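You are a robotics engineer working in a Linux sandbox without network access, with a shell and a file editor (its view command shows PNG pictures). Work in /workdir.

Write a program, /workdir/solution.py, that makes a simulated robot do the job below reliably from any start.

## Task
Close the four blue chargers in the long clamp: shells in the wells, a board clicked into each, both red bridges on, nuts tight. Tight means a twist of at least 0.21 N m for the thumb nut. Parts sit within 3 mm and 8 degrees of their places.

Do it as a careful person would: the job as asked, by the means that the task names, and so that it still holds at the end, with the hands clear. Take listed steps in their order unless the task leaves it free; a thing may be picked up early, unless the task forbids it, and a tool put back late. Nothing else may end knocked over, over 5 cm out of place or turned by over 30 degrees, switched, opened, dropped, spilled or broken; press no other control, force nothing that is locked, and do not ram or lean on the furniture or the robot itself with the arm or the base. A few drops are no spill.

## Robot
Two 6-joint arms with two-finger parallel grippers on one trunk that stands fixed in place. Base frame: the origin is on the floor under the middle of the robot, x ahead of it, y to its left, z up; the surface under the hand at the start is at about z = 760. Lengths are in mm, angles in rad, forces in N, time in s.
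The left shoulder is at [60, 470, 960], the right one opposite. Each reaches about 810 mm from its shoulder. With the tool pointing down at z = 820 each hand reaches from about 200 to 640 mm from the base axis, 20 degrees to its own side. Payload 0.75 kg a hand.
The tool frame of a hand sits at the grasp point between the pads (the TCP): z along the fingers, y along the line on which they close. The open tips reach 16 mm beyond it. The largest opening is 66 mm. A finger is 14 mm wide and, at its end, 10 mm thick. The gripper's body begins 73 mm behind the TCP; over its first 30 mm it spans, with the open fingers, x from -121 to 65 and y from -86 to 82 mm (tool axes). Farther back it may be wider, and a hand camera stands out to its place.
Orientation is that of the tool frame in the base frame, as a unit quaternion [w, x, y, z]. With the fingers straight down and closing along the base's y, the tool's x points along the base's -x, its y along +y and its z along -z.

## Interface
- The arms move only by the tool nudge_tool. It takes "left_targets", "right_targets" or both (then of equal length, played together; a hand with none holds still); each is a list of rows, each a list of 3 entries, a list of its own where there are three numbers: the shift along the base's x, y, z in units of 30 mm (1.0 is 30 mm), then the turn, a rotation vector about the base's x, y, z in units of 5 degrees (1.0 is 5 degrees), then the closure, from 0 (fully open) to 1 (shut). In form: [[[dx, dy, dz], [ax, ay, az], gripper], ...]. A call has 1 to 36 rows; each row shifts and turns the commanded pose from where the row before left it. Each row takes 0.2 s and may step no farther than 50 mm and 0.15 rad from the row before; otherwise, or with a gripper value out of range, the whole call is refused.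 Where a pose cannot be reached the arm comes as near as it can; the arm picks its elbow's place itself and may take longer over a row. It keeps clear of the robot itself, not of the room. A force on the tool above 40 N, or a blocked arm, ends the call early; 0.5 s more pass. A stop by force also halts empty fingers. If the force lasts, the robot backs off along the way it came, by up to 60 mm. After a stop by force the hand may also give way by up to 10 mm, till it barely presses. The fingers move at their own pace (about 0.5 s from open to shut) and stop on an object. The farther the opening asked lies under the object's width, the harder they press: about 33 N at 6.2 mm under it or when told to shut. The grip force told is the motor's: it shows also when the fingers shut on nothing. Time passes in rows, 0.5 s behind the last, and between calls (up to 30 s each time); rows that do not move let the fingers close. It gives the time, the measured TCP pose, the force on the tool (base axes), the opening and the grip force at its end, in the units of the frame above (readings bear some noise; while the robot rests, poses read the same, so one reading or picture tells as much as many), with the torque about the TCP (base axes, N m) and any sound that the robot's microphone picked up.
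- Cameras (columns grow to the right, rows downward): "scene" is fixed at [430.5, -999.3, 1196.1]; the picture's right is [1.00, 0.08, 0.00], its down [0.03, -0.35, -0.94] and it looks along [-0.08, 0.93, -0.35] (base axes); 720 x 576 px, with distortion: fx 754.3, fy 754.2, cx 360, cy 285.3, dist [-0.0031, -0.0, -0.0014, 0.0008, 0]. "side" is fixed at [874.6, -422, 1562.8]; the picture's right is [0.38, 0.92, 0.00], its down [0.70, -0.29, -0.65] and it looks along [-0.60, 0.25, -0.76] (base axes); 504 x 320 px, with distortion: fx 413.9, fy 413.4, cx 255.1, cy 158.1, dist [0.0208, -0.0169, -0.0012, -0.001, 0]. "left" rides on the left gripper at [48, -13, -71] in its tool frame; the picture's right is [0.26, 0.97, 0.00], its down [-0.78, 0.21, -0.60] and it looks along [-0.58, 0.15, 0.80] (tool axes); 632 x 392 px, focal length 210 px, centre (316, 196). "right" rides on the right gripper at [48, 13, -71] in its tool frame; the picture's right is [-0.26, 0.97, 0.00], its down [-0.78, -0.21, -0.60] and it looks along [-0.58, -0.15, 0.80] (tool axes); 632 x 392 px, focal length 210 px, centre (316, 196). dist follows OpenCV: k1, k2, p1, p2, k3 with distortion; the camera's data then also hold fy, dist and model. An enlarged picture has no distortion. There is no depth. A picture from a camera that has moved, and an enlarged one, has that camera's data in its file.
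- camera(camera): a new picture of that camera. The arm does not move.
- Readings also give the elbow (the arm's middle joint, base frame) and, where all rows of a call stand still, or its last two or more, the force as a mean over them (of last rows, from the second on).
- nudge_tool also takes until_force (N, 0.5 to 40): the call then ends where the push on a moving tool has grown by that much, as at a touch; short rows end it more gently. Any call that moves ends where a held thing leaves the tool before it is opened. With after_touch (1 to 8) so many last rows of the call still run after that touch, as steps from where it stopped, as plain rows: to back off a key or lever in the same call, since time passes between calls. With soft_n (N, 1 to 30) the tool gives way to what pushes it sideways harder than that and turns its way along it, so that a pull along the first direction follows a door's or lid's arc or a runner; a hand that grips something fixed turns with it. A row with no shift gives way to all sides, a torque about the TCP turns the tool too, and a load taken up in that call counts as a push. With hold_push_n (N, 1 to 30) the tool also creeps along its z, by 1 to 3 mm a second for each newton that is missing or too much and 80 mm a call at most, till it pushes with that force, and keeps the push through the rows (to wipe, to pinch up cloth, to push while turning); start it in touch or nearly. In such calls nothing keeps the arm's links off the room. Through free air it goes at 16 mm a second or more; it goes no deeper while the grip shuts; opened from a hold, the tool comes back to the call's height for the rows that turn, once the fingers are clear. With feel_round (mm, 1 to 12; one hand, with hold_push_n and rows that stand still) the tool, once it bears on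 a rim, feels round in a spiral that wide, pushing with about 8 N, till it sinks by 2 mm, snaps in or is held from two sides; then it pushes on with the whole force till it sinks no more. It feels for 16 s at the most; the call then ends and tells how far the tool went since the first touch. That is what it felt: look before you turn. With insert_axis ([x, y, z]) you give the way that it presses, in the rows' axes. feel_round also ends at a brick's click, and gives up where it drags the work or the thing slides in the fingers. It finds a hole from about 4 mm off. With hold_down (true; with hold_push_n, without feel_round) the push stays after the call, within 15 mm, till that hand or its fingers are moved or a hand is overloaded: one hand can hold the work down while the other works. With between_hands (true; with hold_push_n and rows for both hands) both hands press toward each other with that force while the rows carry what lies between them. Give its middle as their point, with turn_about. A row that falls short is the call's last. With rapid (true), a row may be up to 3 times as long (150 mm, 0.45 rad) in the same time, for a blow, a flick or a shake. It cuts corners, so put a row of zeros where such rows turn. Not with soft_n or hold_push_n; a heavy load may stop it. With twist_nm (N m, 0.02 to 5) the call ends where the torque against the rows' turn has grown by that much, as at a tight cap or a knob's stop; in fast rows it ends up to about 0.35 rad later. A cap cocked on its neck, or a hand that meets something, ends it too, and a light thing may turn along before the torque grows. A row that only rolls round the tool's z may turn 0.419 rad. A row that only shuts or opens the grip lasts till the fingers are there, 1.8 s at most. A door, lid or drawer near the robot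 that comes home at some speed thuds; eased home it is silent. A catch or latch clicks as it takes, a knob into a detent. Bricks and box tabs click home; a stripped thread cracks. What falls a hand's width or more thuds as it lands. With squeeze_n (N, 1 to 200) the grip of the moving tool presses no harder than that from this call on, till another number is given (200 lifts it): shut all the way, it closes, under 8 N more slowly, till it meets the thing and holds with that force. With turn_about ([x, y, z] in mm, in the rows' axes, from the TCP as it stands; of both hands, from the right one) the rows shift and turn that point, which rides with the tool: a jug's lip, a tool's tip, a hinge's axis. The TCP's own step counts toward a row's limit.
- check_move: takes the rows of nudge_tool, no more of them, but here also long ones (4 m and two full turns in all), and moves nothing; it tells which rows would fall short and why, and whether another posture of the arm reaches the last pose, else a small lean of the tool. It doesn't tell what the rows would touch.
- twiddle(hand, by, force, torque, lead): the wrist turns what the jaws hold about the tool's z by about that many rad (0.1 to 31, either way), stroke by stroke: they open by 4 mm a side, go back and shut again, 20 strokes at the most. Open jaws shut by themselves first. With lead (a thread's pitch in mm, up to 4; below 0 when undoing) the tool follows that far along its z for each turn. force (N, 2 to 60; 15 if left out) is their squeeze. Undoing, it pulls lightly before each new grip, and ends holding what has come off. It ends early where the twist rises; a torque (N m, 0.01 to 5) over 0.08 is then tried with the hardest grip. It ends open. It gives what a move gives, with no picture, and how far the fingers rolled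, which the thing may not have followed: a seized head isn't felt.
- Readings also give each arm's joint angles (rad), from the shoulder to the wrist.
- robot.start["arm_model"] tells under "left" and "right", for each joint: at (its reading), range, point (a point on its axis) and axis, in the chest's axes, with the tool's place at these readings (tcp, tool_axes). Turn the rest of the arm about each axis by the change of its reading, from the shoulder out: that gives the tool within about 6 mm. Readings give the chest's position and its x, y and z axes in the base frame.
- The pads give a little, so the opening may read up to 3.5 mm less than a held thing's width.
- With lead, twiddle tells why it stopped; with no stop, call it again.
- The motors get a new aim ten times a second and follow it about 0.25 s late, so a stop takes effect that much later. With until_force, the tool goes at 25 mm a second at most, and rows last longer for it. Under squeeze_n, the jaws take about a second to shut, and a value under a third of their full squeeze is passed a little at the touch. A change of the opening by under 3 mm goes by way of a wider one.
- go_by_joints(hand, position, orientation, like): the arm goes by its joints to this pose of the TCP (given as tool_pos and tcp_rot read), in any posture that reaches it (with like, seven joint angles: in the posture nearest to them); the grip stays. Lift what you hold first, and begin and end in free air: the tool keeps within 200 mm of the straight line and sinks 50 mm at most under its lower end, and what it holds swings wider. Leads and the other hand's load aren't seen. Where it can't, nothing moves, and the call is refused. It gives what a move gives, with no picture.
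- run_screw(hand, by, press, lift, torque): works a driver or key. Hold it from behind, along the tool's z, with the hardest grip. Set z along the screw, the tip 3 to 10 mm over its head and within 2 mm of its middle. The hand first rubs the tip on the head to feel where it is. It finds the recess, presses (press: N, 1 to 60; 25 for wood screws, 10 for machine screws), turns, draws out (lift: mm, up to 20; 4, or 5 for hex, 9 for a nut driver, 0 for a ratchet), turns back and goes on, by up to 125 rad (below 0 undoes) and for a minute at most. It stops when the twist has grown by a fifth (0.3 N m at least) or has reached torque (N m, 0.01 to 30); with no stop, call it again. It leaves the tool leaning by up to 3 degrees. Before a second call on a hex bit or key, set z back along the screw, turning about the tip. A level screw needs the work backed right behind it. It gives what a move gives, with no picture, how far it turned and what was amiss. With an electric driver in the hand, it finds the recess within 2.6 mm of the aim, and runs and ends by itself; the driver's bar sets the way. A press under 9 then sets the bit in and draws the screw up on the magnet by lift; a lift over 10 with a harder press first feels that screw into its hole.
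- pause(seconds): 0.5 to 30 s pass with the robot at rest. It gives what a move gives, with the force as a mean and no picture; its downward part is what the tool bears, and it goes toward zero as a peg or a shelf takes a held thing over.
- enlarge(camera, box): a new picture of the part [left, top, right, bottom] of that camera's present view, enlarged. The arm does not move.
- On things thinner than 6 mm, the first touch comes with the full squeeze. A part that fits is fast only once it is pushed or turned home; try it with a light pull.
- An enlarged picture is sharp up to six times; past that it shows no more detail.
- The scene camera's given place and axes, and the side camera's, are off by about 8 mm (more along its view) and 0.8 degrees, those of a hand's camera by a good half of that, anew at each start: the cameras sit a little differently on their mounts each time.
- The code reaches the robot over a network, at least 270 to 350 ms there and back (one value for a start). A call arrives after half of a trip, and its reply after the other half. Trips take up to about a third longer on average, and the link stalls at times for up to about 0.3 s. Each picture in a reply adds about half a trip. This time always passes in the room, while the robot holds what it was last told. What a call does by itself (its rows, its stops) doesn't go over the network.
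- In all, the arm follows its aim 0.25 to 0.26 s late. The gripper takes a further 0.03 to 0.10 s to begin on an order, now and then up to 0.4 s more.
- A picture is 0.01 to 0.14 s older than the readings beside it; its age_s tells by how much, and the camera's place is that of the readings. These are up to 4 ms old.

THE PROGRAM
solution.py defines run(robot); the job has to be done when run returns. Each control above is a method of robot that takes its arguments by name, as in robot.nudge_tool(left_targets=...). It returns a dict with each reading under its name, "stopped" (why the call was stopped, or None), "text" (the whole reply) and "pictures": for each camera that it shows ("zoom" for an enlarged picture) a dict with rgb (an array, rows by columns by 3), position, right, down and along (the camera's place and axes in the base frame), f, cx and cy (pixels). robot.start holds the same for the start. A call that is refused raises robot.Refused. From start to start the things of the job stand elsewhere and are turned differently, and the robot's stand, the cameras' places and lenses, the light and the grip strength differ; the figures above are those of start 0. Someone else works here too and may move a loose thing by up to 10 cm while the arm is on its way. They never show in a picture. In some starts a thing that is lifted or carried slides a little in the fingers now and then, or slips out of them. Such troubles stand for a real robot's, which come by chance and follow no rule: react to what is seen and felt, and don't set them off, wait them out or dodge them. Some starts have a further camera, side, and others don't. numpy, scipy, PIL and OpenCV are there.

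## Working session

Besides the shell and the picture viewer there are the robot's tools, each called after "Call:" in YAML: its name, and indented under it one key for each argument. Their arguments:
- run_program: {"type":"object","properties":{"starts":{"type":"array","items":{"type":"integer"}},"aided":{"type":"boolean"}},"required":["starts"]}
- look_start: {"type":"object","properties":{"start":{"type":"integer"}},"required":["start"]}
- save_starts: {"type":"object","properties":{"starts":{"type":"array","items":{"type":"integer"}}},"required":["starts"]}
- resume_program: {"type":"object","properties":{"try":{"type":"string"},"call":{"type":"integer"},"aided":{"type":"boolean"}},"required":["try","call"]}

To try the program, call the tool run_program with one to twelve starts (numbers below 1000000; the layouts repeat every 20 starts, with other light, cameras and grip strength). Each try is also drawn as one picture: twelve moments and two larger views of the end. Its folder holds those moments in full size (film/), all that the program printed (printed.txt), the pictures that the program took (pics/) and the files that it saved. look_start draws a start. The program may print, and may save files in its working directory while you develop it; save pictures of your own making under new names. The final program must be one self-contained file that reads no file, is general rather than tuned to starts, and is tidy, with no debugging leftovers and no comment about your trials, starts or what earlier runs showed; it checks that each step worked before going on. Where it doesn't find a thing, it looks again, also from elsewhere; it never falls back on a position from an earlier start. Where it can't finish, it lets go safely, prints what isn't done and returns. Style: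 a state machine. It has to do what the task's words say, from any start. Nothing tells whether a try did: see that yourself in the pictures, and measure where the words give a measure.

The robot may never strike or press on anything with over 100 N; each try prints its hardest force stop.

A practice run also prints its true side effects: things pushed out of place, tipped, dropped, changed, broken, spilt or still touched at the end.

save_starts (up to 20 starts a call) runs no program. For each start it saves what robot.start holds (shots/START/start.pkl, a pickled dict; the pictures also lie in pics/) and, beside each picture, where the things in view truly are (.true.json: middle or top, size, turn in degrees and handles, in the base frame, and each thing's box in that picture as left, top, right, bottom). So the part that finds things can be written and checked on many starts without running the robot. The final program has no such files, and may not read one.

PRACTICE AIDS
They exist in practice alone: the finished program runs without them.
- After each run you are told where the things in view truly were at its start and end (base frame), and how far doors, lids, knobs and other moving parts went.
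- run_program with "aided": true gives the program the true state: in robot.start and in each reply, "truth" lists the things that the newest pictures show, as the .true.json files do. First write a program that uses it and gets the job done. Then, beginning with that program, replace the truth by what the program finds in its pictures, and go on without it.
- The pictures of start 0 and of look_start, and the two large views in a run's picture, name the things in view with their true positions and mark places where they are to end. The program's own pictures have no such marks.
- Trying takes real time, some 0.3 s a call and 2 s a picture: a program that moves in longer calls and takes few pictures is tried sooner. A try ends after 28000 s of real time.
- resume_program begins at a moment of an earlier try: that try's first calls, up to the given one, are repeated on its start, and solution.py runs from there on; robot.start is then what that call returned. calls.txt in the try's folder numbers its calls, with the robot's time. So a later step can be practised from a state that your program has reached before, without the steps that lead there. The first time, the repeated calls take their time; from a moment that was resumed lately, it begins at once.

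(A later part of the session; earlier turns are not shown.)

```bash
cd /workdir; ls; ls old; wc -l src/*; cat src/70_bench.py
```

```text
__pycache__
dev
old
pics
runs
shots
solution.py
src
start0
tmp
final_039.py
final_041.py
final_045.py
src1
src_025
src_030
src_031
src_036
src_038
src_041
src_045
   94 src/10_geometry.py
  237 src/20_arm.py
  203 src/30_pictures.py
  154 src/40_shapes.py
  139 src/50_hand.py
   40 src/60_survey.py
  238 src/70_bench.py
  139 src/80_plans.py
  439 src/90_job.py
 1683 total
# ------------------------------------------------------------------ what lies where

PLAY_IN_GRIP = (0.4, 5, 5, 8, 0.4, 0.6)     # between the pads a part can slide and swivel


def shows(shot, kind, fit, least_support):
    """Whether a fitted outline has the edges, the hole and the colour of its kind."""
    if fit.support < least_support or fit.count < 0.3 * len(kind.outline):
        return False
    if kind.hole is not None and shot.fit(kind.hole, fit.pose, fit.pose, [0.1] * 6, reaches=(2,)).support < 0.5:
        return False
    patches = carry(fit.pose, lattice(span(2, 1), np.add.outer([kind.patch, -kind.patch], span(2, 1)).ravel(), [0]))
    colours = kind.colour(sample(shot.rgb, shot.project(patches)) + 1)[shot.sees(patches)]
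    return bool(np.sum(colours + 0.4) >= 0)


def by_prongs(shot, pose):
    """A held shell's pose, corrected by the prongs' heads where they show on its floor; they tell its swivel best."""
    heads, eye = PRONG_HEADS[:, :3], carry(invert(pose), shot.eye)
    at_rim = heads + (eye - heads) * heads[:, 2:] / (heads[:, 2:] - eye[2])
    prongs = PRONG_HEADS[np.all(abs(at_rim[:, :2]) < [7, 13], axis=1)]
    if len(prongs) < 9:
        return pose
    close = shot.hand.close_up(shot.project(pose[:3, 3]))
    close.uncover()
    better = close.fit(SHELL_RIM, pose, pose, PLAY_IN_GRIP, reaches=(6, 4)).pose
    better = close.search(prongs, better, moves_about(better, [0], [0], [0], span(8, 0.25), span(1, 0.5), [0]))
    better = close.fit(np.vstack([SHELL_RIM, prongs]), better, better, PLAY_IN_GRIP, reaches=(4, 3)).pose
    return better if close.fit(prongs, better, better, [0.01] * 6, reaches=(2,)).support > 0.5 else pose


class Bench:
    """What is known of the fixtures and the parts, kept up from the hands' pictures."""

    def __init__(self, hands):
        self.atlas = Atlas(hands)
        self.parts = [Part(pocket.kind, TRAY, pocket.local) for pocket in TRAY_POCKETS]
        self.fitted = []        # the parts that are in their final places
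        self.spots = []         # places on the mat, each with how far round it the mat is bare

    def frame_of(self, carrier):
        if isinstance(carrier, Hand):
            return carrier.pose
        return self.atlas.pose(carrier) if carrier else np.eye(4)

    def pose(self, part):
        return self.frame_of(part.carrier) @ part.local

    def place(self, part, carrier, pose):
        part.carrier, part.local = carrier, invert(self.frame_of(carrier)) @ pose

    def pick_up(self, part, hand, pose):
        """Books a part as held; the pads draw it to their middle and square it up."""
        self.place(part, hand, pose)
        x, _, z = part.local[:3, 3]
        axis = part.local[:3, 2]
        part.local = shift(x, 0, z) @ turn(y=np.degrees(np.arctan2(-axis[0], -axis[2]))) @ invert(ACROSS)
        hand.load = part

    def put_down(self, hand, carrier, pose):
        self.place(hand.load, carrier, pose)
        hand.load = None

    def located(self, part):
        return part.carrier not in (CLAMP, TRAY) or part.carrier in self.atlas.known

    def still_at(self, part, pose):
        return self.located(part) and norm(gap(pose, self.pose(part))[:3]) < 20

    def occupant(self, seat):
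        return next((part for part in self.parts if part.kind is seat.kind and part.carrier is seat.carrier
                     and norm(part.local[:2, 3] - seat.local[:2, 3]) < 20), None)

    def spares(self, seat):
        """The parts whose place is known and that may be brought to a seat; one that sits badly in it comes first."""
        if not self.located(seat):
            return []
        parts = [part for part in self.parts if part.kind is seat.kind and part not in self.fitted and self.located(part)]
        return [self.occupant(seat)] if self.occupant(seat) else parts

    def blocks(self, *left_out):
        blocks = [fixture.body(self.atlas.pose(fixture)) for fixture in self.atlas.known]
        if CLAMP in self.atlas.known:
            clamp = self.atlas.pose(CLAMP)
            blocks += [block(clamp @ shift(y=y), POST_HALF, 0, STUD_TOP) for y in POSTS]
            blocks.append(block(clamp, TAB_HALF, -CLAMP.height, TAB_HEIGHT - CLAMP.height))
        return blocks + [part.kind.body(self.pose(part)) for part in self.parts
                         if part not in left_out and self.located(part)]

    def outline(self, fixture):
        if fixture is CLAMP:
            return CLAMP.outline
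        return np.vstack([TRAY.outline] + [
            placed(pocket.local, pocket.kind.outline[::2]) if self.occupant(pocket)
            else placed(shift(*pocket.local[:2, 3]), EMPTY_POCKETS[pocket.kind]) for pocket in TRAY_POCKETS])

    def observe(self, shot):
        """Learns from the fixtures in a shot. The tray is loose: if it does not show where it was, it is sought anew."""
        for fixture in (CLAMP, TRAY):
            if fixture in self.atlas.known and self.follow(shot, fixture):
                continue
            if fixture is TRAY:
                self.atlas.known.discard(TRAY)
            self.discover(shot, fixture)

    def follow(self, shot, fixture):
        """Fits a fixture near its known place; false if enough of it is in view and does not fit."""
        expected = self.atlas.pose(fixture)
        outline = shot.exposed(self.outline(fixture), expected, self.blocks())
        if len(shot.visible(outline, expected)) < 50:
            return True
        doubt = self.atlas.doubt(shot, fixture)
        x, y, z, _, _, yaw = np.clip(2.5 * np.sqrt(np.diag(doubt)), [6, 6, 0, 0, 0, 0], [48, 48, 8, 0, 0, 3])
        step = np.clip(max(x, y) / 12, 1, 2.5)
        moves = moves_about(expected, span(x, step), span(y, step), span(z, 4), [0], [0], span(yaw, 1.5))
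        pose = shot.search(outline, expected, moves, width=1.5 * step ** 0.5)
        fit = shot.fit(outline, pose, expected, 4 * doubt, reaches=(7, 5, 3, 2), expected=expected)
        return fit.support > 0.6 and self.atlas.learn(shot, fixture, fit)

    def discover(self, shot, fixture):
        outline, fits = self.outline(fixture), []
        for pose in matches(shot, fixture, np.arange(-42, 43, 6), 2):
            moves = moves_about(pose, span(8, 2.6), span(24, 3), span(20, 10), [0], [0], span(3, 3))
            pose = shot.search(outline, pose, moves, width=2.5)
            fits.append(shot.fit(outline, pose, pose, [20, 20, 15, 3, 3, 5], reaches=(10, 7, 5, 3, 2)))
        ends = lattice([0], [-fixture.half[1], fixture.half[1]], [0])
        fits = [fit for fit in fits if fit.support > 0.8 and fit.count > 0.6 * len(fixture.outline)
                and shot.sees(carry(fit.pose, ends)).any()]
        if not fits:
            return False
        fit = max(fits, key=lambda fit: fit.support * fit.count)
        if fixture not in self.atlas.known:
            self.atlas.set_place(fixture, fit.pose)
        return self.atlas.learn(shot, fixture, fit)

    def measure(self, shot, kind, expected, reach, spread, part, least_support):
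        """The fit of a part that is within reach of where it is expected, or None."""
        edges = shot.exposed(kind.edges(carry(invert(expected), shot.eye)), expected, self.blocks(part))
        moves = moves_about(expected, span(reach, 1), span(reach, 1), [0], [0], [0], span(min(reach, 6), 3))
        fit = shot.fit(edges, shot.search(edges, expected, moves), expected, spread, expected=expected)
        return fit if shows(shot, kind, fit, least_support) else None

    def confirm(self, shot, part, reach, spread):
        """Corrects a resting part's pose from the shot; tells whether it is there."""
        if fit := self.measure(shot, part.kind, self.pose(part), reach, spread, part, part.kind.least_support):
            self.place(part, part.carrier, fit.pose)
        return bool(fit)

    def upturned(self, shot, nut):
        """Whether the shot shows a nut with its boss up."""
        return bool(self.measure(shot, UPTURNED_NUT, self.pose(nut), 10, NUT.play, nut, 0.75))

    def confirm_load(self, shot):
        """Corrects how the load lies between the pads; tells whether it is seen."""
        hand, kind, expected = shot.hand, shot.hand.load.kind, self.pose(shot.hand.load)
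        shot.uncover()
        shot.cover(carry(shot.tool, finger_corners(hand.opening)[hand.side < 0]), margin=0.5)
        edges, pivot = kind.edges(carry(invert(expected), shot.eye)), expected @ shift(z=-6)
        moves = moves_about(pivot, [0], span(max(kind.half[1] / 3, 10), 1), span(16, 1), span(20, 4), [0], [0])
        fit = shot.fit(edges, shot.search(edges, expected, moves), pivot, PLAY_IN_GRIP, expected=expected)
        if len(kind.foot) and carry(invert(fit.pose), shot.eye)[1] > 28:
            edges = np.vstack([edges, kind.foot])
            fit = shot.fit(edges, fit.pose, pivot, PLAY_IN_GRIP, reaches=(7, 4, 3, 2), expected=expected)
        seen = shows(shot, kind, fit, kind.least_support)
        if seen:
            self.place(hand.load, hand, by_prongs(shot, fit.pose) if kind is SHELL else fit.pose)
        return seen

    def recount(self, shot, kind):
        """Adds the parts of a kind that the shot shows in pockets that were thought empty."""
        for pocket in TRAY_POCKETS:
            if pocket.kind is kind and TRAY in self.atlas.known and not self.occupant(pocket):
                if self.measure(shot, kind, self.pose(pocket), 2, [1, 1, 0.5, 0.5, 0.5, 2], None, 0.7):
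                    self.parts.append(Part(kind, TRAY, pocket.local))

    def on_mat(self, shot, kind, pose):
        """Whether a part at this pose would lie clear of all that is known, with mostly mat round it."""
        ring = carry(upright(pose), np.vstack([rectangle(np.add(kind.half, margin), -kind.height, 4, GREEN)[:, :3]
                                               for margin in (8, 16)]))
        green = green_by(sample(shot.rgb, shot.project(ring)), 1.08)
        seen = shot.sees(ring) & in_sight(ring, shot.eye, self.blocks() + [kind.body(pose)])
        return clearance([pose[:3, 3]], self.blocks()) > 8.5 and 2 * green[seen].sum() > seen.sum()

    def spot(self, shot, kind, within=np.inf):
        """Adds the parts of a kind that the shot shows on the table, within this distance from under the hand."""
        circular = kind.half[0] == kind.half[1]
        yaws, spread = ([0], [6, 6, 1, 6, 6, 0.1]) if circular else (np.arange(-90, 90, 7.5), [8, 8, 1, 1, 1, 6])
        guesses, least_support = (sorted(range(-75, 91, 15), key=abs), 0.65) if kind is EDGEWISE_NUT else ([0], 0.75)
        for patch, guess in product(matches(shot, kind, yaws, 4), guesses):
            if norm(gap(shot.tool, patch)[:2]) < within and clearance([patch[:3, 3]], self.blocks()) > 8.5:
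                fit = self.measure(shot, kind, patch @ turn(z=guess), 8, spread, None, least_support)
                if fit and self.on_mat(shot, kind, fit.pose):
                    self.parts.append(Part(kind, None, fit.pose))

    def borne(self, kind, pose):
        """Whether a part at this pose would rest on the mat or on something known."""
        underside = carry(pose, lattice([-kind.half[0], kind.half[0]], span(kind.half[1], 5), [-kind.height]))
        return abs(min(clearance(underside, self.blocks()), underside[:, 2].min() - TABLE)) < 4

    def perch(self, shot, patch):
        """The bridge that best explains a red patch, along the line of sight; in doubt it lies low and level."""
        per_mm = (patch[:3, 3] - shot.eye) / (patch[2, 3] - shot.eye[2])
        known = [part.kind.body(self.pose(part)) for part in self.parts if part.kind in (BRIDGE, EDGEWISE_BRIDGE)]
        if clearance(patch[:3, 3] + np.outer(np.arange(-30, 50, 4), per_mm), known) < 15:
            return None
        merits = {}
        for kind, (level, slope) in product((BRIDGE, EDGEWISE_BRIDGE), PERCHES):
            expected = shift(*per_mm * (TABLE + level + kind.height - patch[2, 3])) @ patch @ turn(x=slope)
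            fit = self.measure(shot, kind, expected, 8, [8, 8, 4, 5, 10, 6], None, 0.75)
            if fit and self.borne(kind, fit.pose):
                merits[Part(kind, None, fit.pose)] = fit.support - (level + lean_of(fit.pose)) / 500
        return max(merits, key=merits.get, default=None)

    def seek(self, shot, kind):
        """Takes stock; a missing bridge may also stand on its edge, lie on the tray or lean on something."""
        self.take_stock(shot)
        if kind is BRIDGE:
            for patch in matches(shot, replace(BRIDGE, height=TRAY.height + 8), np.arange(-90, 90, 7.5), 3):
                if part := self.perch(shot, patch):
                    self.parts.append(part)

    def bare_mat(self, shot):
        """Where the plan shows the mat. The floor past its edge is green too, but warmer than the mat round the clamp."""
        rgb, seen = plan_view(shot, 0)
        ahead = (PLAN_X - self.atlas.pose(CLAMP)[0, 3])[:, None]
        green = seen & green_by(rgb, 1.2) & (ahead > -MAT_DEPTH)
        warmth = cv2.blur(np.log(rgb[..., 0] / rgb[..., 2]), (3, 3))
        sure = warmth[green & (abs(ahead) < MAT_DEPTH / 2)]
        return green & (warmth < (np.median(sure) + 0.2 if len(sure) > 1000 else -np.inf))

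    def take_stock(self, shot):
        """Adds the loose parts and the bare places that the shot shows."""
        for kind in (BRIDGE, NUT):
            self.spot(shot, kind)
        room = cv2.distanceTransform(self.bare_mat(shot).astype(np.uint8), cv2.DIST_L2, 5) * CELL
        self.spots += [(PLAN_X[i], PLAN_Y[j], room[i, j]) for i, j in np.argwhere(room > 40) if i % 10 == j % 10 == 0]
```

```bash
cd /workdir; cat src/30_pictures.py; cat dev/e32.py
```

```text
# ------------------------------------------------------------------ pictures and outlines
# An outline is an array with one row for each sample of an edge: its point, its tangent, and
# the mix of colours that rises toward the inside (on the tangent's left, seen from the camera).

RED, GREEN, BLUE = np.eye(3)
ANY_CHANGE = np.zeros(3)


def outline(points, tangents, colour):
    return np.c_[points, tangents, np.tile(colour, (len(points), 1))]


def line(start, end, count, colour):
    start, way = np.array(start, float), np.subtract(end, start)
    along = (np.arange(count)[:, None] + 1.0) / (count + 1)
    return outline(start + way * along, np.tile(way / norm(way), (count, 1)), colour)


def rectangle(half, z, spacing, colour):
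    corners = [np.array([sx * half[0], sy * half[1], z]) for sx, sy in ((-1, -1), (1, -1), (1, 1), (-1, 1))]
    return np.vstack([line(a, b, max(int(norm(b - a) / spacing), 2), colour)
                      for a, b in zip(corners, corners[1:] + corners[:1])])


def stadium(half, z, spacing, colour):
    """An oblong along y with round ends; with equal halves, a circle."""
    radius, straight = half[0], half[1] - half[0]
    count = int(np.pi * radius / spacing) + 1
    angle = (np.arange(count) + 0.5) / count * np.pi
    cos, sin = np.cos(angle), np.sin(angle)
    end = outline(np.c_[radius * cos, straight + radius * sin, z + 0 * cos], np.c_[-sin, cos, 0 * cos], colour)
    if straight > 0:
        side = line((radius, -straight, z), (radius, straight, z), int(2 * straight / spacing), colour)
        end = np.vstack([side, end])
    return np.vstack([end, placed(turn(z=180), end)])


def placed(pose, edges):
    return np.c_[carry(pose, edges[:, :3]), edges[:, 3:6] @ pose[:3, :3].T, edges[:, 6:]]


Block = namedtuple("Block", "pose half")


def block(pose, half, low, high):
    return Block(pose @ shift(z=(low + high) / 2), np.array([*half, (high - low) / 2]))


def corners(body):
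    return carry(body.pose, lattice(*[(-half, half) for half in body.half]))


def clearance(points, blocks):
    """The least distance from the points to the blocks; negative inside one."""
    least = np.inf
    for pose, half in blocks:
        beyond = abs(carry(invert(pose), points)) - half
        least = min(least, (norm(np.maximum(beyond, 0), axis=1) + np.minimum(beyond.max(1), 0)).min())
    return least


def in_sight(points, eye, blocks):
    """Which points no block hides from the eye."""
    clear = np.ones(len(points), bool)
    for pose, half in blocks:
        back = invert(pose)
        start, way = carry(back, points), carry(back, eye) - carry(back, points) + 1e-9
        crossings = np.stack([(-half - start) / way, (half - start) / way])
        enter, leave = crossings.min(0).max(1), crossings.max(0).min(1)
        clear &= (enter > leave) | (leave < 0) | (enter > 1)
    return clear


def sample(image, pixels):
    pixels = np.asarray(pixels, np.float32)
    flat = pixels.reshape(len(pixels), -1, 2)
    values = cv2.remap(image, flat, None, cv2.INTER_LINEAR, borderMode=cv2.BORDER_REPLICATE)
    return values.reshape(pixels.shape[:-1] + image.shape[2:])


Fit = namedtuple("Fit", "pose support count information")


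class Shot:
    """One picture, with the pose of its camera and the part of it that the fingers leave free."""

    def __init__(self, picture):
        axes = np.transpose([picture["right"], picture["down"], picture["along"]])
        self.pose = frame(picture["position"], axes)
        self.focal, self.centre = picture["f"], np.array([picture["cx"], picture["cy"]]) - 0.5
        self.rgb = picture["rgb"].astype(np.float32)
        self.free = np.zeros(self.rgb.shape[:2], np.float32)
        self.uncover()

    @property
    def eye(self):
        return self.pose[:3, 3]

    def project(self, points):
        ahead = carry(invert(self.pose), points)
        depth = ahead[..., 2:]
        return np.where(depth > 5, ahead[..., :2] / np.maximum(depth, 5) * self.focal + self.centre, -1e4)

    def sees(self, points):
        return sample(self.free, self.project(points)) > 0.9

    def uncover(self):
        self.free[3:-3, 3:-3] = 1

    def cover(self, points, margin=3):
        """Marks the convex body with these corner points as hiding what lies behind it."""
        hull = cv2.convexHull(self.project(points).round().astype(np.int32))
        cv2.fillConvexPoly(self.free, hull, 0)
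        cv2.polylines(self.free, [hull], True, 0, int(2 * margin * self.focal / 210) + 1)

    def traces(self, edges):
        """Pixels of the samples, and the unit steps across them toward the inside."""
        pixels = self.project(edges[:, :3])
        along = self.project(edges[:, :3] + 0.05 * edges[:, 3:6]) - pixels
        along /= norm(along, axis=1, keepdims=True) + 1e-12
        return pixels, along @ [[0, -1], [1, 0]]

    def rise(self, edges, pixels, across, width):
        """How steeply each edge's colour rises at these pixels, given as (edge, candidate, 2)."""
        step = across[:, None] * width
        change = sample(self.rgb, pixels + step) - sample(self.rgb, pixels - step)
        colours = edges[:, None, 6:]
        return np.where(colours.any(2), (change * colours).sum(2), norm(change, axis=2) / 2)

    def measure(self, edges, reach):
        """Where the picture's edges lie within reach of the samples, and how far each is trusted."""
        pixels, across = self.traces(edges)
        offsets = span(reach + 1, 0.5)
        probes = pixels[:, None] + offsets[:, None] * across[:, None]
        sideways = (across @ [[0, 1], [-1, 0]])[:, None]
        rise = sum(self.rise(edges, probes + k * sideways, across, 0.75) for k in (-1, 0, 1)) / 3
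        before, here, after = rise[:, :-2], rise[:, 1:-1], rise[:, 2:]
        merit = np.where((here >= before) & (here > after), here * np.exp(-0.5 * (offsets[1:-1] / reach) ** 2), -1)
        best = np.arange(len(edges)), merit.argmax(1)
        bend = np.minimum(before[best] - 2 * here[best] + after[best], -1e-6)
        offset = offsets[1:-1][best[1]] + 0.25 * np.clip((before[best] - after[best]) / bend, -1, 1)
        trust = np.where(merit[best] > 3, np.minimum(here[best] / 15, 1), 0)
        return pixels + offset[:, None] * across, across, trust

    def exposed(self, model, pose, blocks):
        """The part of an outline that no block hides when it lies at this pose."""
        return model[in_sight(carry(pose, model[:, :3]), self.eye, blocks)]

    def visible(self, model, pose):
        edges = placed(pose, model)
        return edges[self.sees(edges[:, :3])] if len(edges) else edges

    def lengths(self, edges):
        """How much edge in the picture each sample stands for."""
        return np.minimum(norm(np.gradient(self.project(edges[:, :3]), axis=0), axis=1), 8)

    def search(self, model, pose, moves, width=1.5):
        """Of the poses move @ pose, the one whose outline lies best on the picture's edges."""
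        edges = self.visible(model, pose)
        if len(edges) < 8:
            return pose
        along = np.cumsum(self.lengths(edges))
        edges = edges[np.unique(np.searchsorted(along, np.linspace(0, along[-1], 100)))]
        pixels = self.project((edges[:, :3] @ moves[:, :3, :3].reshape(-1, 3).T).reshape(len(edges), -1, 3)
                              + moves[:, :3, 3])
        rise = self.rise(edges, pixels, self.traces(edges)[1], width) * sample(self.free, pixels)
        return moves[np.clip(rise, -10, 30).sum(0).argmax()] @ pose

    def fit(self, model, pose, pivot, spread, reaches=(4, 3, 2), expected=None):
        """Fits a pose to the edges, as a shift and turn of the expected one in the pivot's frame."""
        expected = pose if expected is None else expected
        prior = np.linalg.inv(spread if np.ndim(spread) == 2 else np.diag(np.square(spread, dtype=float)))
        support, edges, information = 0.0, [], np.zeros((6, 6))
        for reach in reaches:
            edges = self.visible(model, pose)
            if len(edges) < 6:
                return Fit(pose, 0.0, 0, prior)
            found, across, trust = self.measure(edges, reach)
            points = carry(invert(pose), edges[:, :3])
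            for _ in range(4):
                ahead = carry(invert(self.pose) @ pose, points)
                miss = ((self.project(carry(pose, points)) - found) * across).sum(1)
                slope = np.c_[across, -(across * ahead[:, :2]).sum(1) / ahead[:, 2]] * self.focal / ahead[:, 2:]
                slope = slope @ (invert(self.pose) @ pivot)[:3, :3]
                slope = np.c_[slope, np.radians(np.cross(carry(invert(pivot) @ pose, points), slope))]
                weight = trust / (1 + (miss / (0.25 * reach)) ** 2)
                information = slope.T @ (slope * weight[:, None])
                strayed = as_vector(invert(pivot) @ pose @ invert(expected) @ pivot)
                step = np.linalg.solve(information + prior, slope.T @ (weight * miss) + prior @ strayed)
                pose = pivot @ as_pose(-step) @ invert(pivot) @ pose
            support = float(np.average(trust * (abs(miss) < 1.0), weights=self.lengths(edges)))
        return Fit(pose, support, len(edges), information + prior)


def moves_about(pivot, *axes):
    """All combinations of these shifts along x, y, z and turns about them, in the pivot's frame."""
    steps = lattice(*axes)
    moves = np.tile(np.eye(4), (len(steps), 1, 1))
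    moves[:, :3, 3] = steps[:, :3]
    moves[:, :3, :3] = Rotation.from_rotvec(steps[:, 3:], degrees=True).as_matrix()
    return pivot @ moves @ invert(pivot)


"""replays the survey; lists every follow() of the left hand with what it learnt"""
from ck import *
import ck,os
names=[d for d in sorted(os.listdir('/workdir/runs')) if d[:3] in sys.argv[1:] and os.path.exists(f'/workdir/runs/{d}/points.pkl')]
rec=[]
f0=Bench.follow
def follow(s,shot,fx):
    exp=s.atlas.pose(fx); n=len(shot.visible(shot.exposed(s.outline(fx),exp,s.blocks()),exp)); shot.__dict__.pop('last',None)
    dd=2.5*np.sqrt(np.diag(s.atlas.doubt(shot,fx))); r=f0(s,shot,fx)
    if shot.hand.name=='left' and n>=50: rec.append(f'{fx.name} doubt{np.round(dd).astype(int).tolist()} n{n} s{shot.last.support:.2f}/{shot.last.count} {r} moved {np.round(as_vector(invert(exp)@shot.last.pose)[[0,1,2,5]]).astype(int).tolist()}')
    return r
Bench.follow=follow
ck.print=lambda *a,**k:None
import builtins
for nm in names:
    r=Run(nm); call=min(k[0] for k in r.points if k[1]=='choose'); last=r.job(10**6)
    class R: Refused=Exception; start={**r.log[0][2],'pictures':{c:r.pic(int(p['file'][1:-4])) for c,p in r.log[0][2]['pictures'].items()}}
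    job=Job(R()); shots=[]
    for hand in (job.left,job.right):
        ns=[n for n,(i,c) in sorted(r.pics.items()) if i<=call and c==hand.name]; pics=[r.pic(n) for n in ns]
        job.bench.atlas.set_mount(hand,hand.find_mount(pics)); shots=[hand.develop(p) for p in pics]+shots
    rec.clear()
    for sh in shots: sh.hand.situate(sh); job.bench.observe(sh)
    builtins.print(nm,int(nm.split('start')[1])%20,np.round(np.degrees(job.left.offsets),1),'end',np.round(np.degrees(last.left.offsets),1),*rec,sep=' | ',flush=True)
```

```bash
cd /workdir; diff old/src_045/70_bench.py src/70_bench.py; sed -i 's|step = np.clip(max(x, y) / 12, 1, 2.5)|step = max(x, y, 12) / 12|' src/70_bench.py; cat dev/build.sh; cat dev/ck.py | head -30; cd dev; time python3 e32.py 046 2>&1 | cut -c1-400
```

```text
113,114c113,114
<         x, y, z, _, _, yaw = np.clip(2.5 * np.sqrt(np.diag(doubt)), [6, 6, 0, 0, 0, 0], [28, 28, 8, 0, 0, 3])
<         step = max(x, y, 12) / 12
---
>         x, y, z, _, _, yaw = np.clip(2.5 * np.sqrt(np.diag(doubt)), [6, 6, 0, 0, 0, 0], [48, 48, 8, 0, 0, 3])
>         step = np.clip(max(x, y) / 12, 1, 2.5)
221a222,230
>     def bare_mat(self, shot):
>         """Where the plan shows the mat. The floor past its edge is green too, but warmer than the mat round the clamp."""
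>         rgb, seen = plan_view(shot, 0)
>         ahead = (PLAN_X - self.atlas.pose(CLAMP)[0, 3])[:, None]
>         green = seen & green_by(rgb, 1.2) & (ahead > -MAT_DEPTH)
>         warmth = cv2.blur(np.log(rgb[..., 0] / rgb[..., 2]), (3, 3))
>         sure = warmth[green & (abs(ahead) < MAT_DEPTH / 2)]
>         return green & (warmth < (np.median(sure) + 0.2 if len(sure) > 1000 else -np.inf))
> 
226,228c235
<         rgb, seen = plan_view(shot, 0)
<         bare = seen & green_by(rgb, 1.2) & (PLAN_X > 190)[:, None]
<         room = cv2.distanceTransform(bare.astype(np.uint8), cv2.DIST_L2, 5) * CELL
---
>         room = cv2.distanceTransform(self.bare_mat(shot).astype(np.uint8), cv2.DIST_L2, 5) * CELL
#!/bin/bash
# build.sh [experiment files]: concatenates the sources with the harness
cd /workdir; cat src/*.py "$@" dev/harness.py > solution.py; python3 -m py_compile solution.py
"""offline access to a run's checkpoints"""
import sys,glob,pickle
sys.path.insert(0,'/workdir/dev')
from mont import mont
_OFF=1
exec(''.join(open(f).read() for f in sorted(glob.glob('/workdir/src/*.py'))+['/workdir/dev/trace.py','/workdir/dev/harness.py']))
class _S: n=0; log=[0]; live=True; moved=False
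SPY=_S()
from lib import draw, truth, plot
class Run:
    def __init__(s,name):
        s.dir='/workdir/runs/'+name; s.log=pickle.load(open(s.dir+'/log.pkl','rb')); s.points=pickle.load(open(s.dir+'/points.pkl','rb'))
        s.pics={int(p['file'][1:-4]):(i,c) for i,(n,k,r) in enumerate(s.log) for c,p in r['pictures'].items()}
    def pic(s,n):
        i,c=s.pics[n]; p=dict(s.log[i][2]['pictures'][c]); p['rgb']=cv2.imread(f"{s.dir}/{p['file']}")[:,:,::-1]; return p
    def job(s,call,latest=None):
        key=max((k for k in s.points if k[0]<=call),key=lambda k:(k[0],k[1]!="choose"))
        class R: Refused=Exception; start=s.log[0][2]
        job=Job.__new__(Job); job.link=Link(R()); _restore(job,s.points[key]); job.key=key; job.bench.__dict__.setdefault('spots',[])
        job.link.latest=[r for _,_,r in s.log[:(latest or call)+1] if 'right_tool_pos' in r][-1]; return job
    def shot(s,n,observe=True):
        i,c=s.pics[n]; job=s.job(i-1,i); c=s.log[i][1].get('camera',c); hand=getattr(job,c); shot=hand.develop(s.pic(n))
        observe and job.bench.observe(shot)
        return job,shot
def ortho(shot,pose,half,k=12):
    xs,ys=np.arange(-half[0],half[0],1/k),np.arange(-half[1],half[1],1/k)
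    P=lattice(xs,ys,[0]).reshape(len(xs),len(ys),3); px=shot.project(carry(pose,P)).astype(np.float32)
    im=cv2.remap(shot.rgb,px,None,cv2.INTER_CUBIC); return np.ascontiguousarray(np.clip(im,0,255).astype(np.uint8)[:,:,::-1])
from scipy.optimize import least_squares
def sizefit(shot,P,make,half,blocks=(),reach=2.5):
046_start1141 | 1 | [ 0.5  0.3  0.3 -1.5 -0.7 -0.4] | end | [ 0.4  0.4  0.1 -1.6 -0.8 -0.4] | clamp doubt[81, 62, 65, 7, 7, 7] n99 s0.98/94 True moved [-3, -3, 4, 2] | tray doubt[9, 9, 12, 1, 3, 2] n357 s0.99/357 True moved [-1, 3, 3, 0] | tray doubt[5, 5, 5, 1, 1, 1] n245 s0.98/245 True moved [-1, 1, 1, 0]
046_start1142 | 2 | [ 0.9  0.2 -0.  -2.9 -0.5  3.3] | end | [ 1.8  0.1  0.2 -4.3 -1.2  3.9] | tray doubt[58, 54, 30, 7, 7, 8] n258 s0.81/247 True moved [3, -13, -3, -4] | tray doubt[9, 7, 7, 1, 2, 1] n65 s0.65/55 True moved [-2, -3, 2, -1]
046_start1143 | 3 | [-1.1  0.2 -0.3  1.3  0.1 -1.1] | end | [-1.   0.1 -0.3  1.3  0.7 -0.6] | clamp doubt[79, 53, 68, 7, 7, 7] n68 s0.97/72 True moved [-1, 8, -5, 2] | tray doubt[9, 8, 12, 2, 3, 2] n302 s0.99/301 True moved [-2, 0, -1, 1] | tray doubt[9, 7, 9, 1, 1, 1] n144 s0.98/153 True moved [-1, 3, -2, 0]
046_start1146 | 6 | [ 0.5  0.4 -0.1  0.4 -1.8 -2.9] | end | [-3.4 -0.3  0.4 -0.1 -0.4 -5.1] | tray doubt[62, 69, 43, 7, 6, 8] n199 s0.82/241 True moved [-10, 37, 1, 5]
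046_start1147 | 7 | [-0.7 -0.3  0.2  2.9 -2.7  3.3] | end | [-0.5  0.1 -0.2  2.6 -3.1  3.3] | clamp doubt[75, 63, 60, 7, 7, 7] n197 s0.98/230 True moved [-11, 7, -26, -5] | tray doubt[6, 6, 10, 1, 2, 1] n294 s0.96/295 True moved [-3, 2, 5, 0] | clamp doubt[7, 6, 8, 1, 2, 1] n133 s0.95/139 True moved [-2, -1, 1, 0] | tray doubt[3, 3, 3, 0, 1, 1] n218 s0.97/220 True moved [-2, 0, 0, 0]
046_start1149 | 9 | [ 0.5 -0.1  0.2 -2.3  0.7 -2.3] | end | [ 1.8  0.   0.4 -3.4  0.1 -1.5] | clamp doubt[84, 69, 61, 7, 7, 7] n235 s0.88/223 True moved [7, -11, 10, 2] | tray doubt[7, 7, 10, 1, 2, 1] n296 s0.83/297 True moved [0, -2, -2, 0] | tray doubt[6, 6, 6, 1, 2, 1] n143 s0.80/133 True moved [3, -1, 1, 0]
046_start1151 | 11 | [-0.6 -0.1  0.2  0.6  1.6  0.5] | end | [-0.6 -0.1  0.4  0.9  1.8  0.2] | clamp doubt[80, 63, 62, 7, 6, 7] n143 s0.94/127 True moved [1, -17, 11, -1] | tray doubt[7, 8, 12, 1, 3, 1] n286 s0.98/286 True moved [-1, 1, 2, 0] | tray doubt[11, 9, 8, 1, 2, 1] n65 s1.00/65 True moved [-3, 3, -1, 0]
046_start1152 | 12 | [-0.   0.2  0.   0.7 -0.1  0.2] | end | [ 0.   0.1 -0.   0.6 -0.1  0.1] | clamp doubt[80, 59, 71, 7, 7, 7] n96 s0.98/102 True moved [2, 2, -4, 0] | tray doubt[9, 10, 12, 1, 2, 2] n248 s0.98/248 True moved [-1, 3, 1, 0] | tray doubt[8, 7, 7, 1, 2, 1] n52 s1.00/52 True moved [2, 0, 0, 0]
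046_start1154 | 14 | [-0.9 -0.4  0.1  3.6 -0.6  0.7] | end | [-0.9 -0.3  0.3  3.8 -0.4  0.5] | clamp doubt[72, 53, 64, 7, 7, 7] n72 s0.88/91 True moved [2, 10, -22, -2] | tray doubt[8, 8, 11, 1, 3, 2] n272 s0.97/272 True moved [-1, -1, 2, 0] | tray doubt[8, 6, 6, 1, 2, 1] n101 s1.00/105 True moved [-1, 0, 0, 0]
046_start1155 | 15 | [-0.3 -0.2  0.3  1.5 -1.1 -0.3] | end | [-0.3 -0.  -0.1  1.1 -1.2 -0.7] | clamp doubt[70, 53, 59, 7, 7, 7] n107 s0.86/129 True moved [6, 7, -11, 0] | tray doubt[6, 7, 10, 1, 3, 1] n287 s0.85/287 True moved [0, 0, 2, 0] | tray doubt[9, 6, 7, 1, 2, 1] n156 s0.98/156 True moved [-1, -1, 1, 0]
046_start1156 | 16 | [-0.3 -0.1  0.1 -0.5  0.8  0.7] | end | [-0.6  0.1  0.7 -0.2 -0.4  0.5] | clamp doubt[82, 61, 68, 7, 6, 7] n87 s0.94/74 True moved [-10, -13, 8, -1]
046_start1159 | 19 | [-0.2  0.2  0.1 -0.4 -0.2 -1.2] | end | [ 0.2  0.   0.2 -1.  -0.  -0.8] | clamp doubt[78, 58, 63, 7, 7, 7] n98 s0.96/97 True moved [3, 1, 2, 2] | tray doubt[7, 8, 10, 1, 3, 2] n313 s0.98/312 True moved [-1, 1, 1, 0] | tray doubt[4, 4, 4, 1, 2, 1] n154 s0.99/149 True moved [1, 0, 1, 0]
real	0m39.259s
user	0m53.972s
sys	0m1.999s
```

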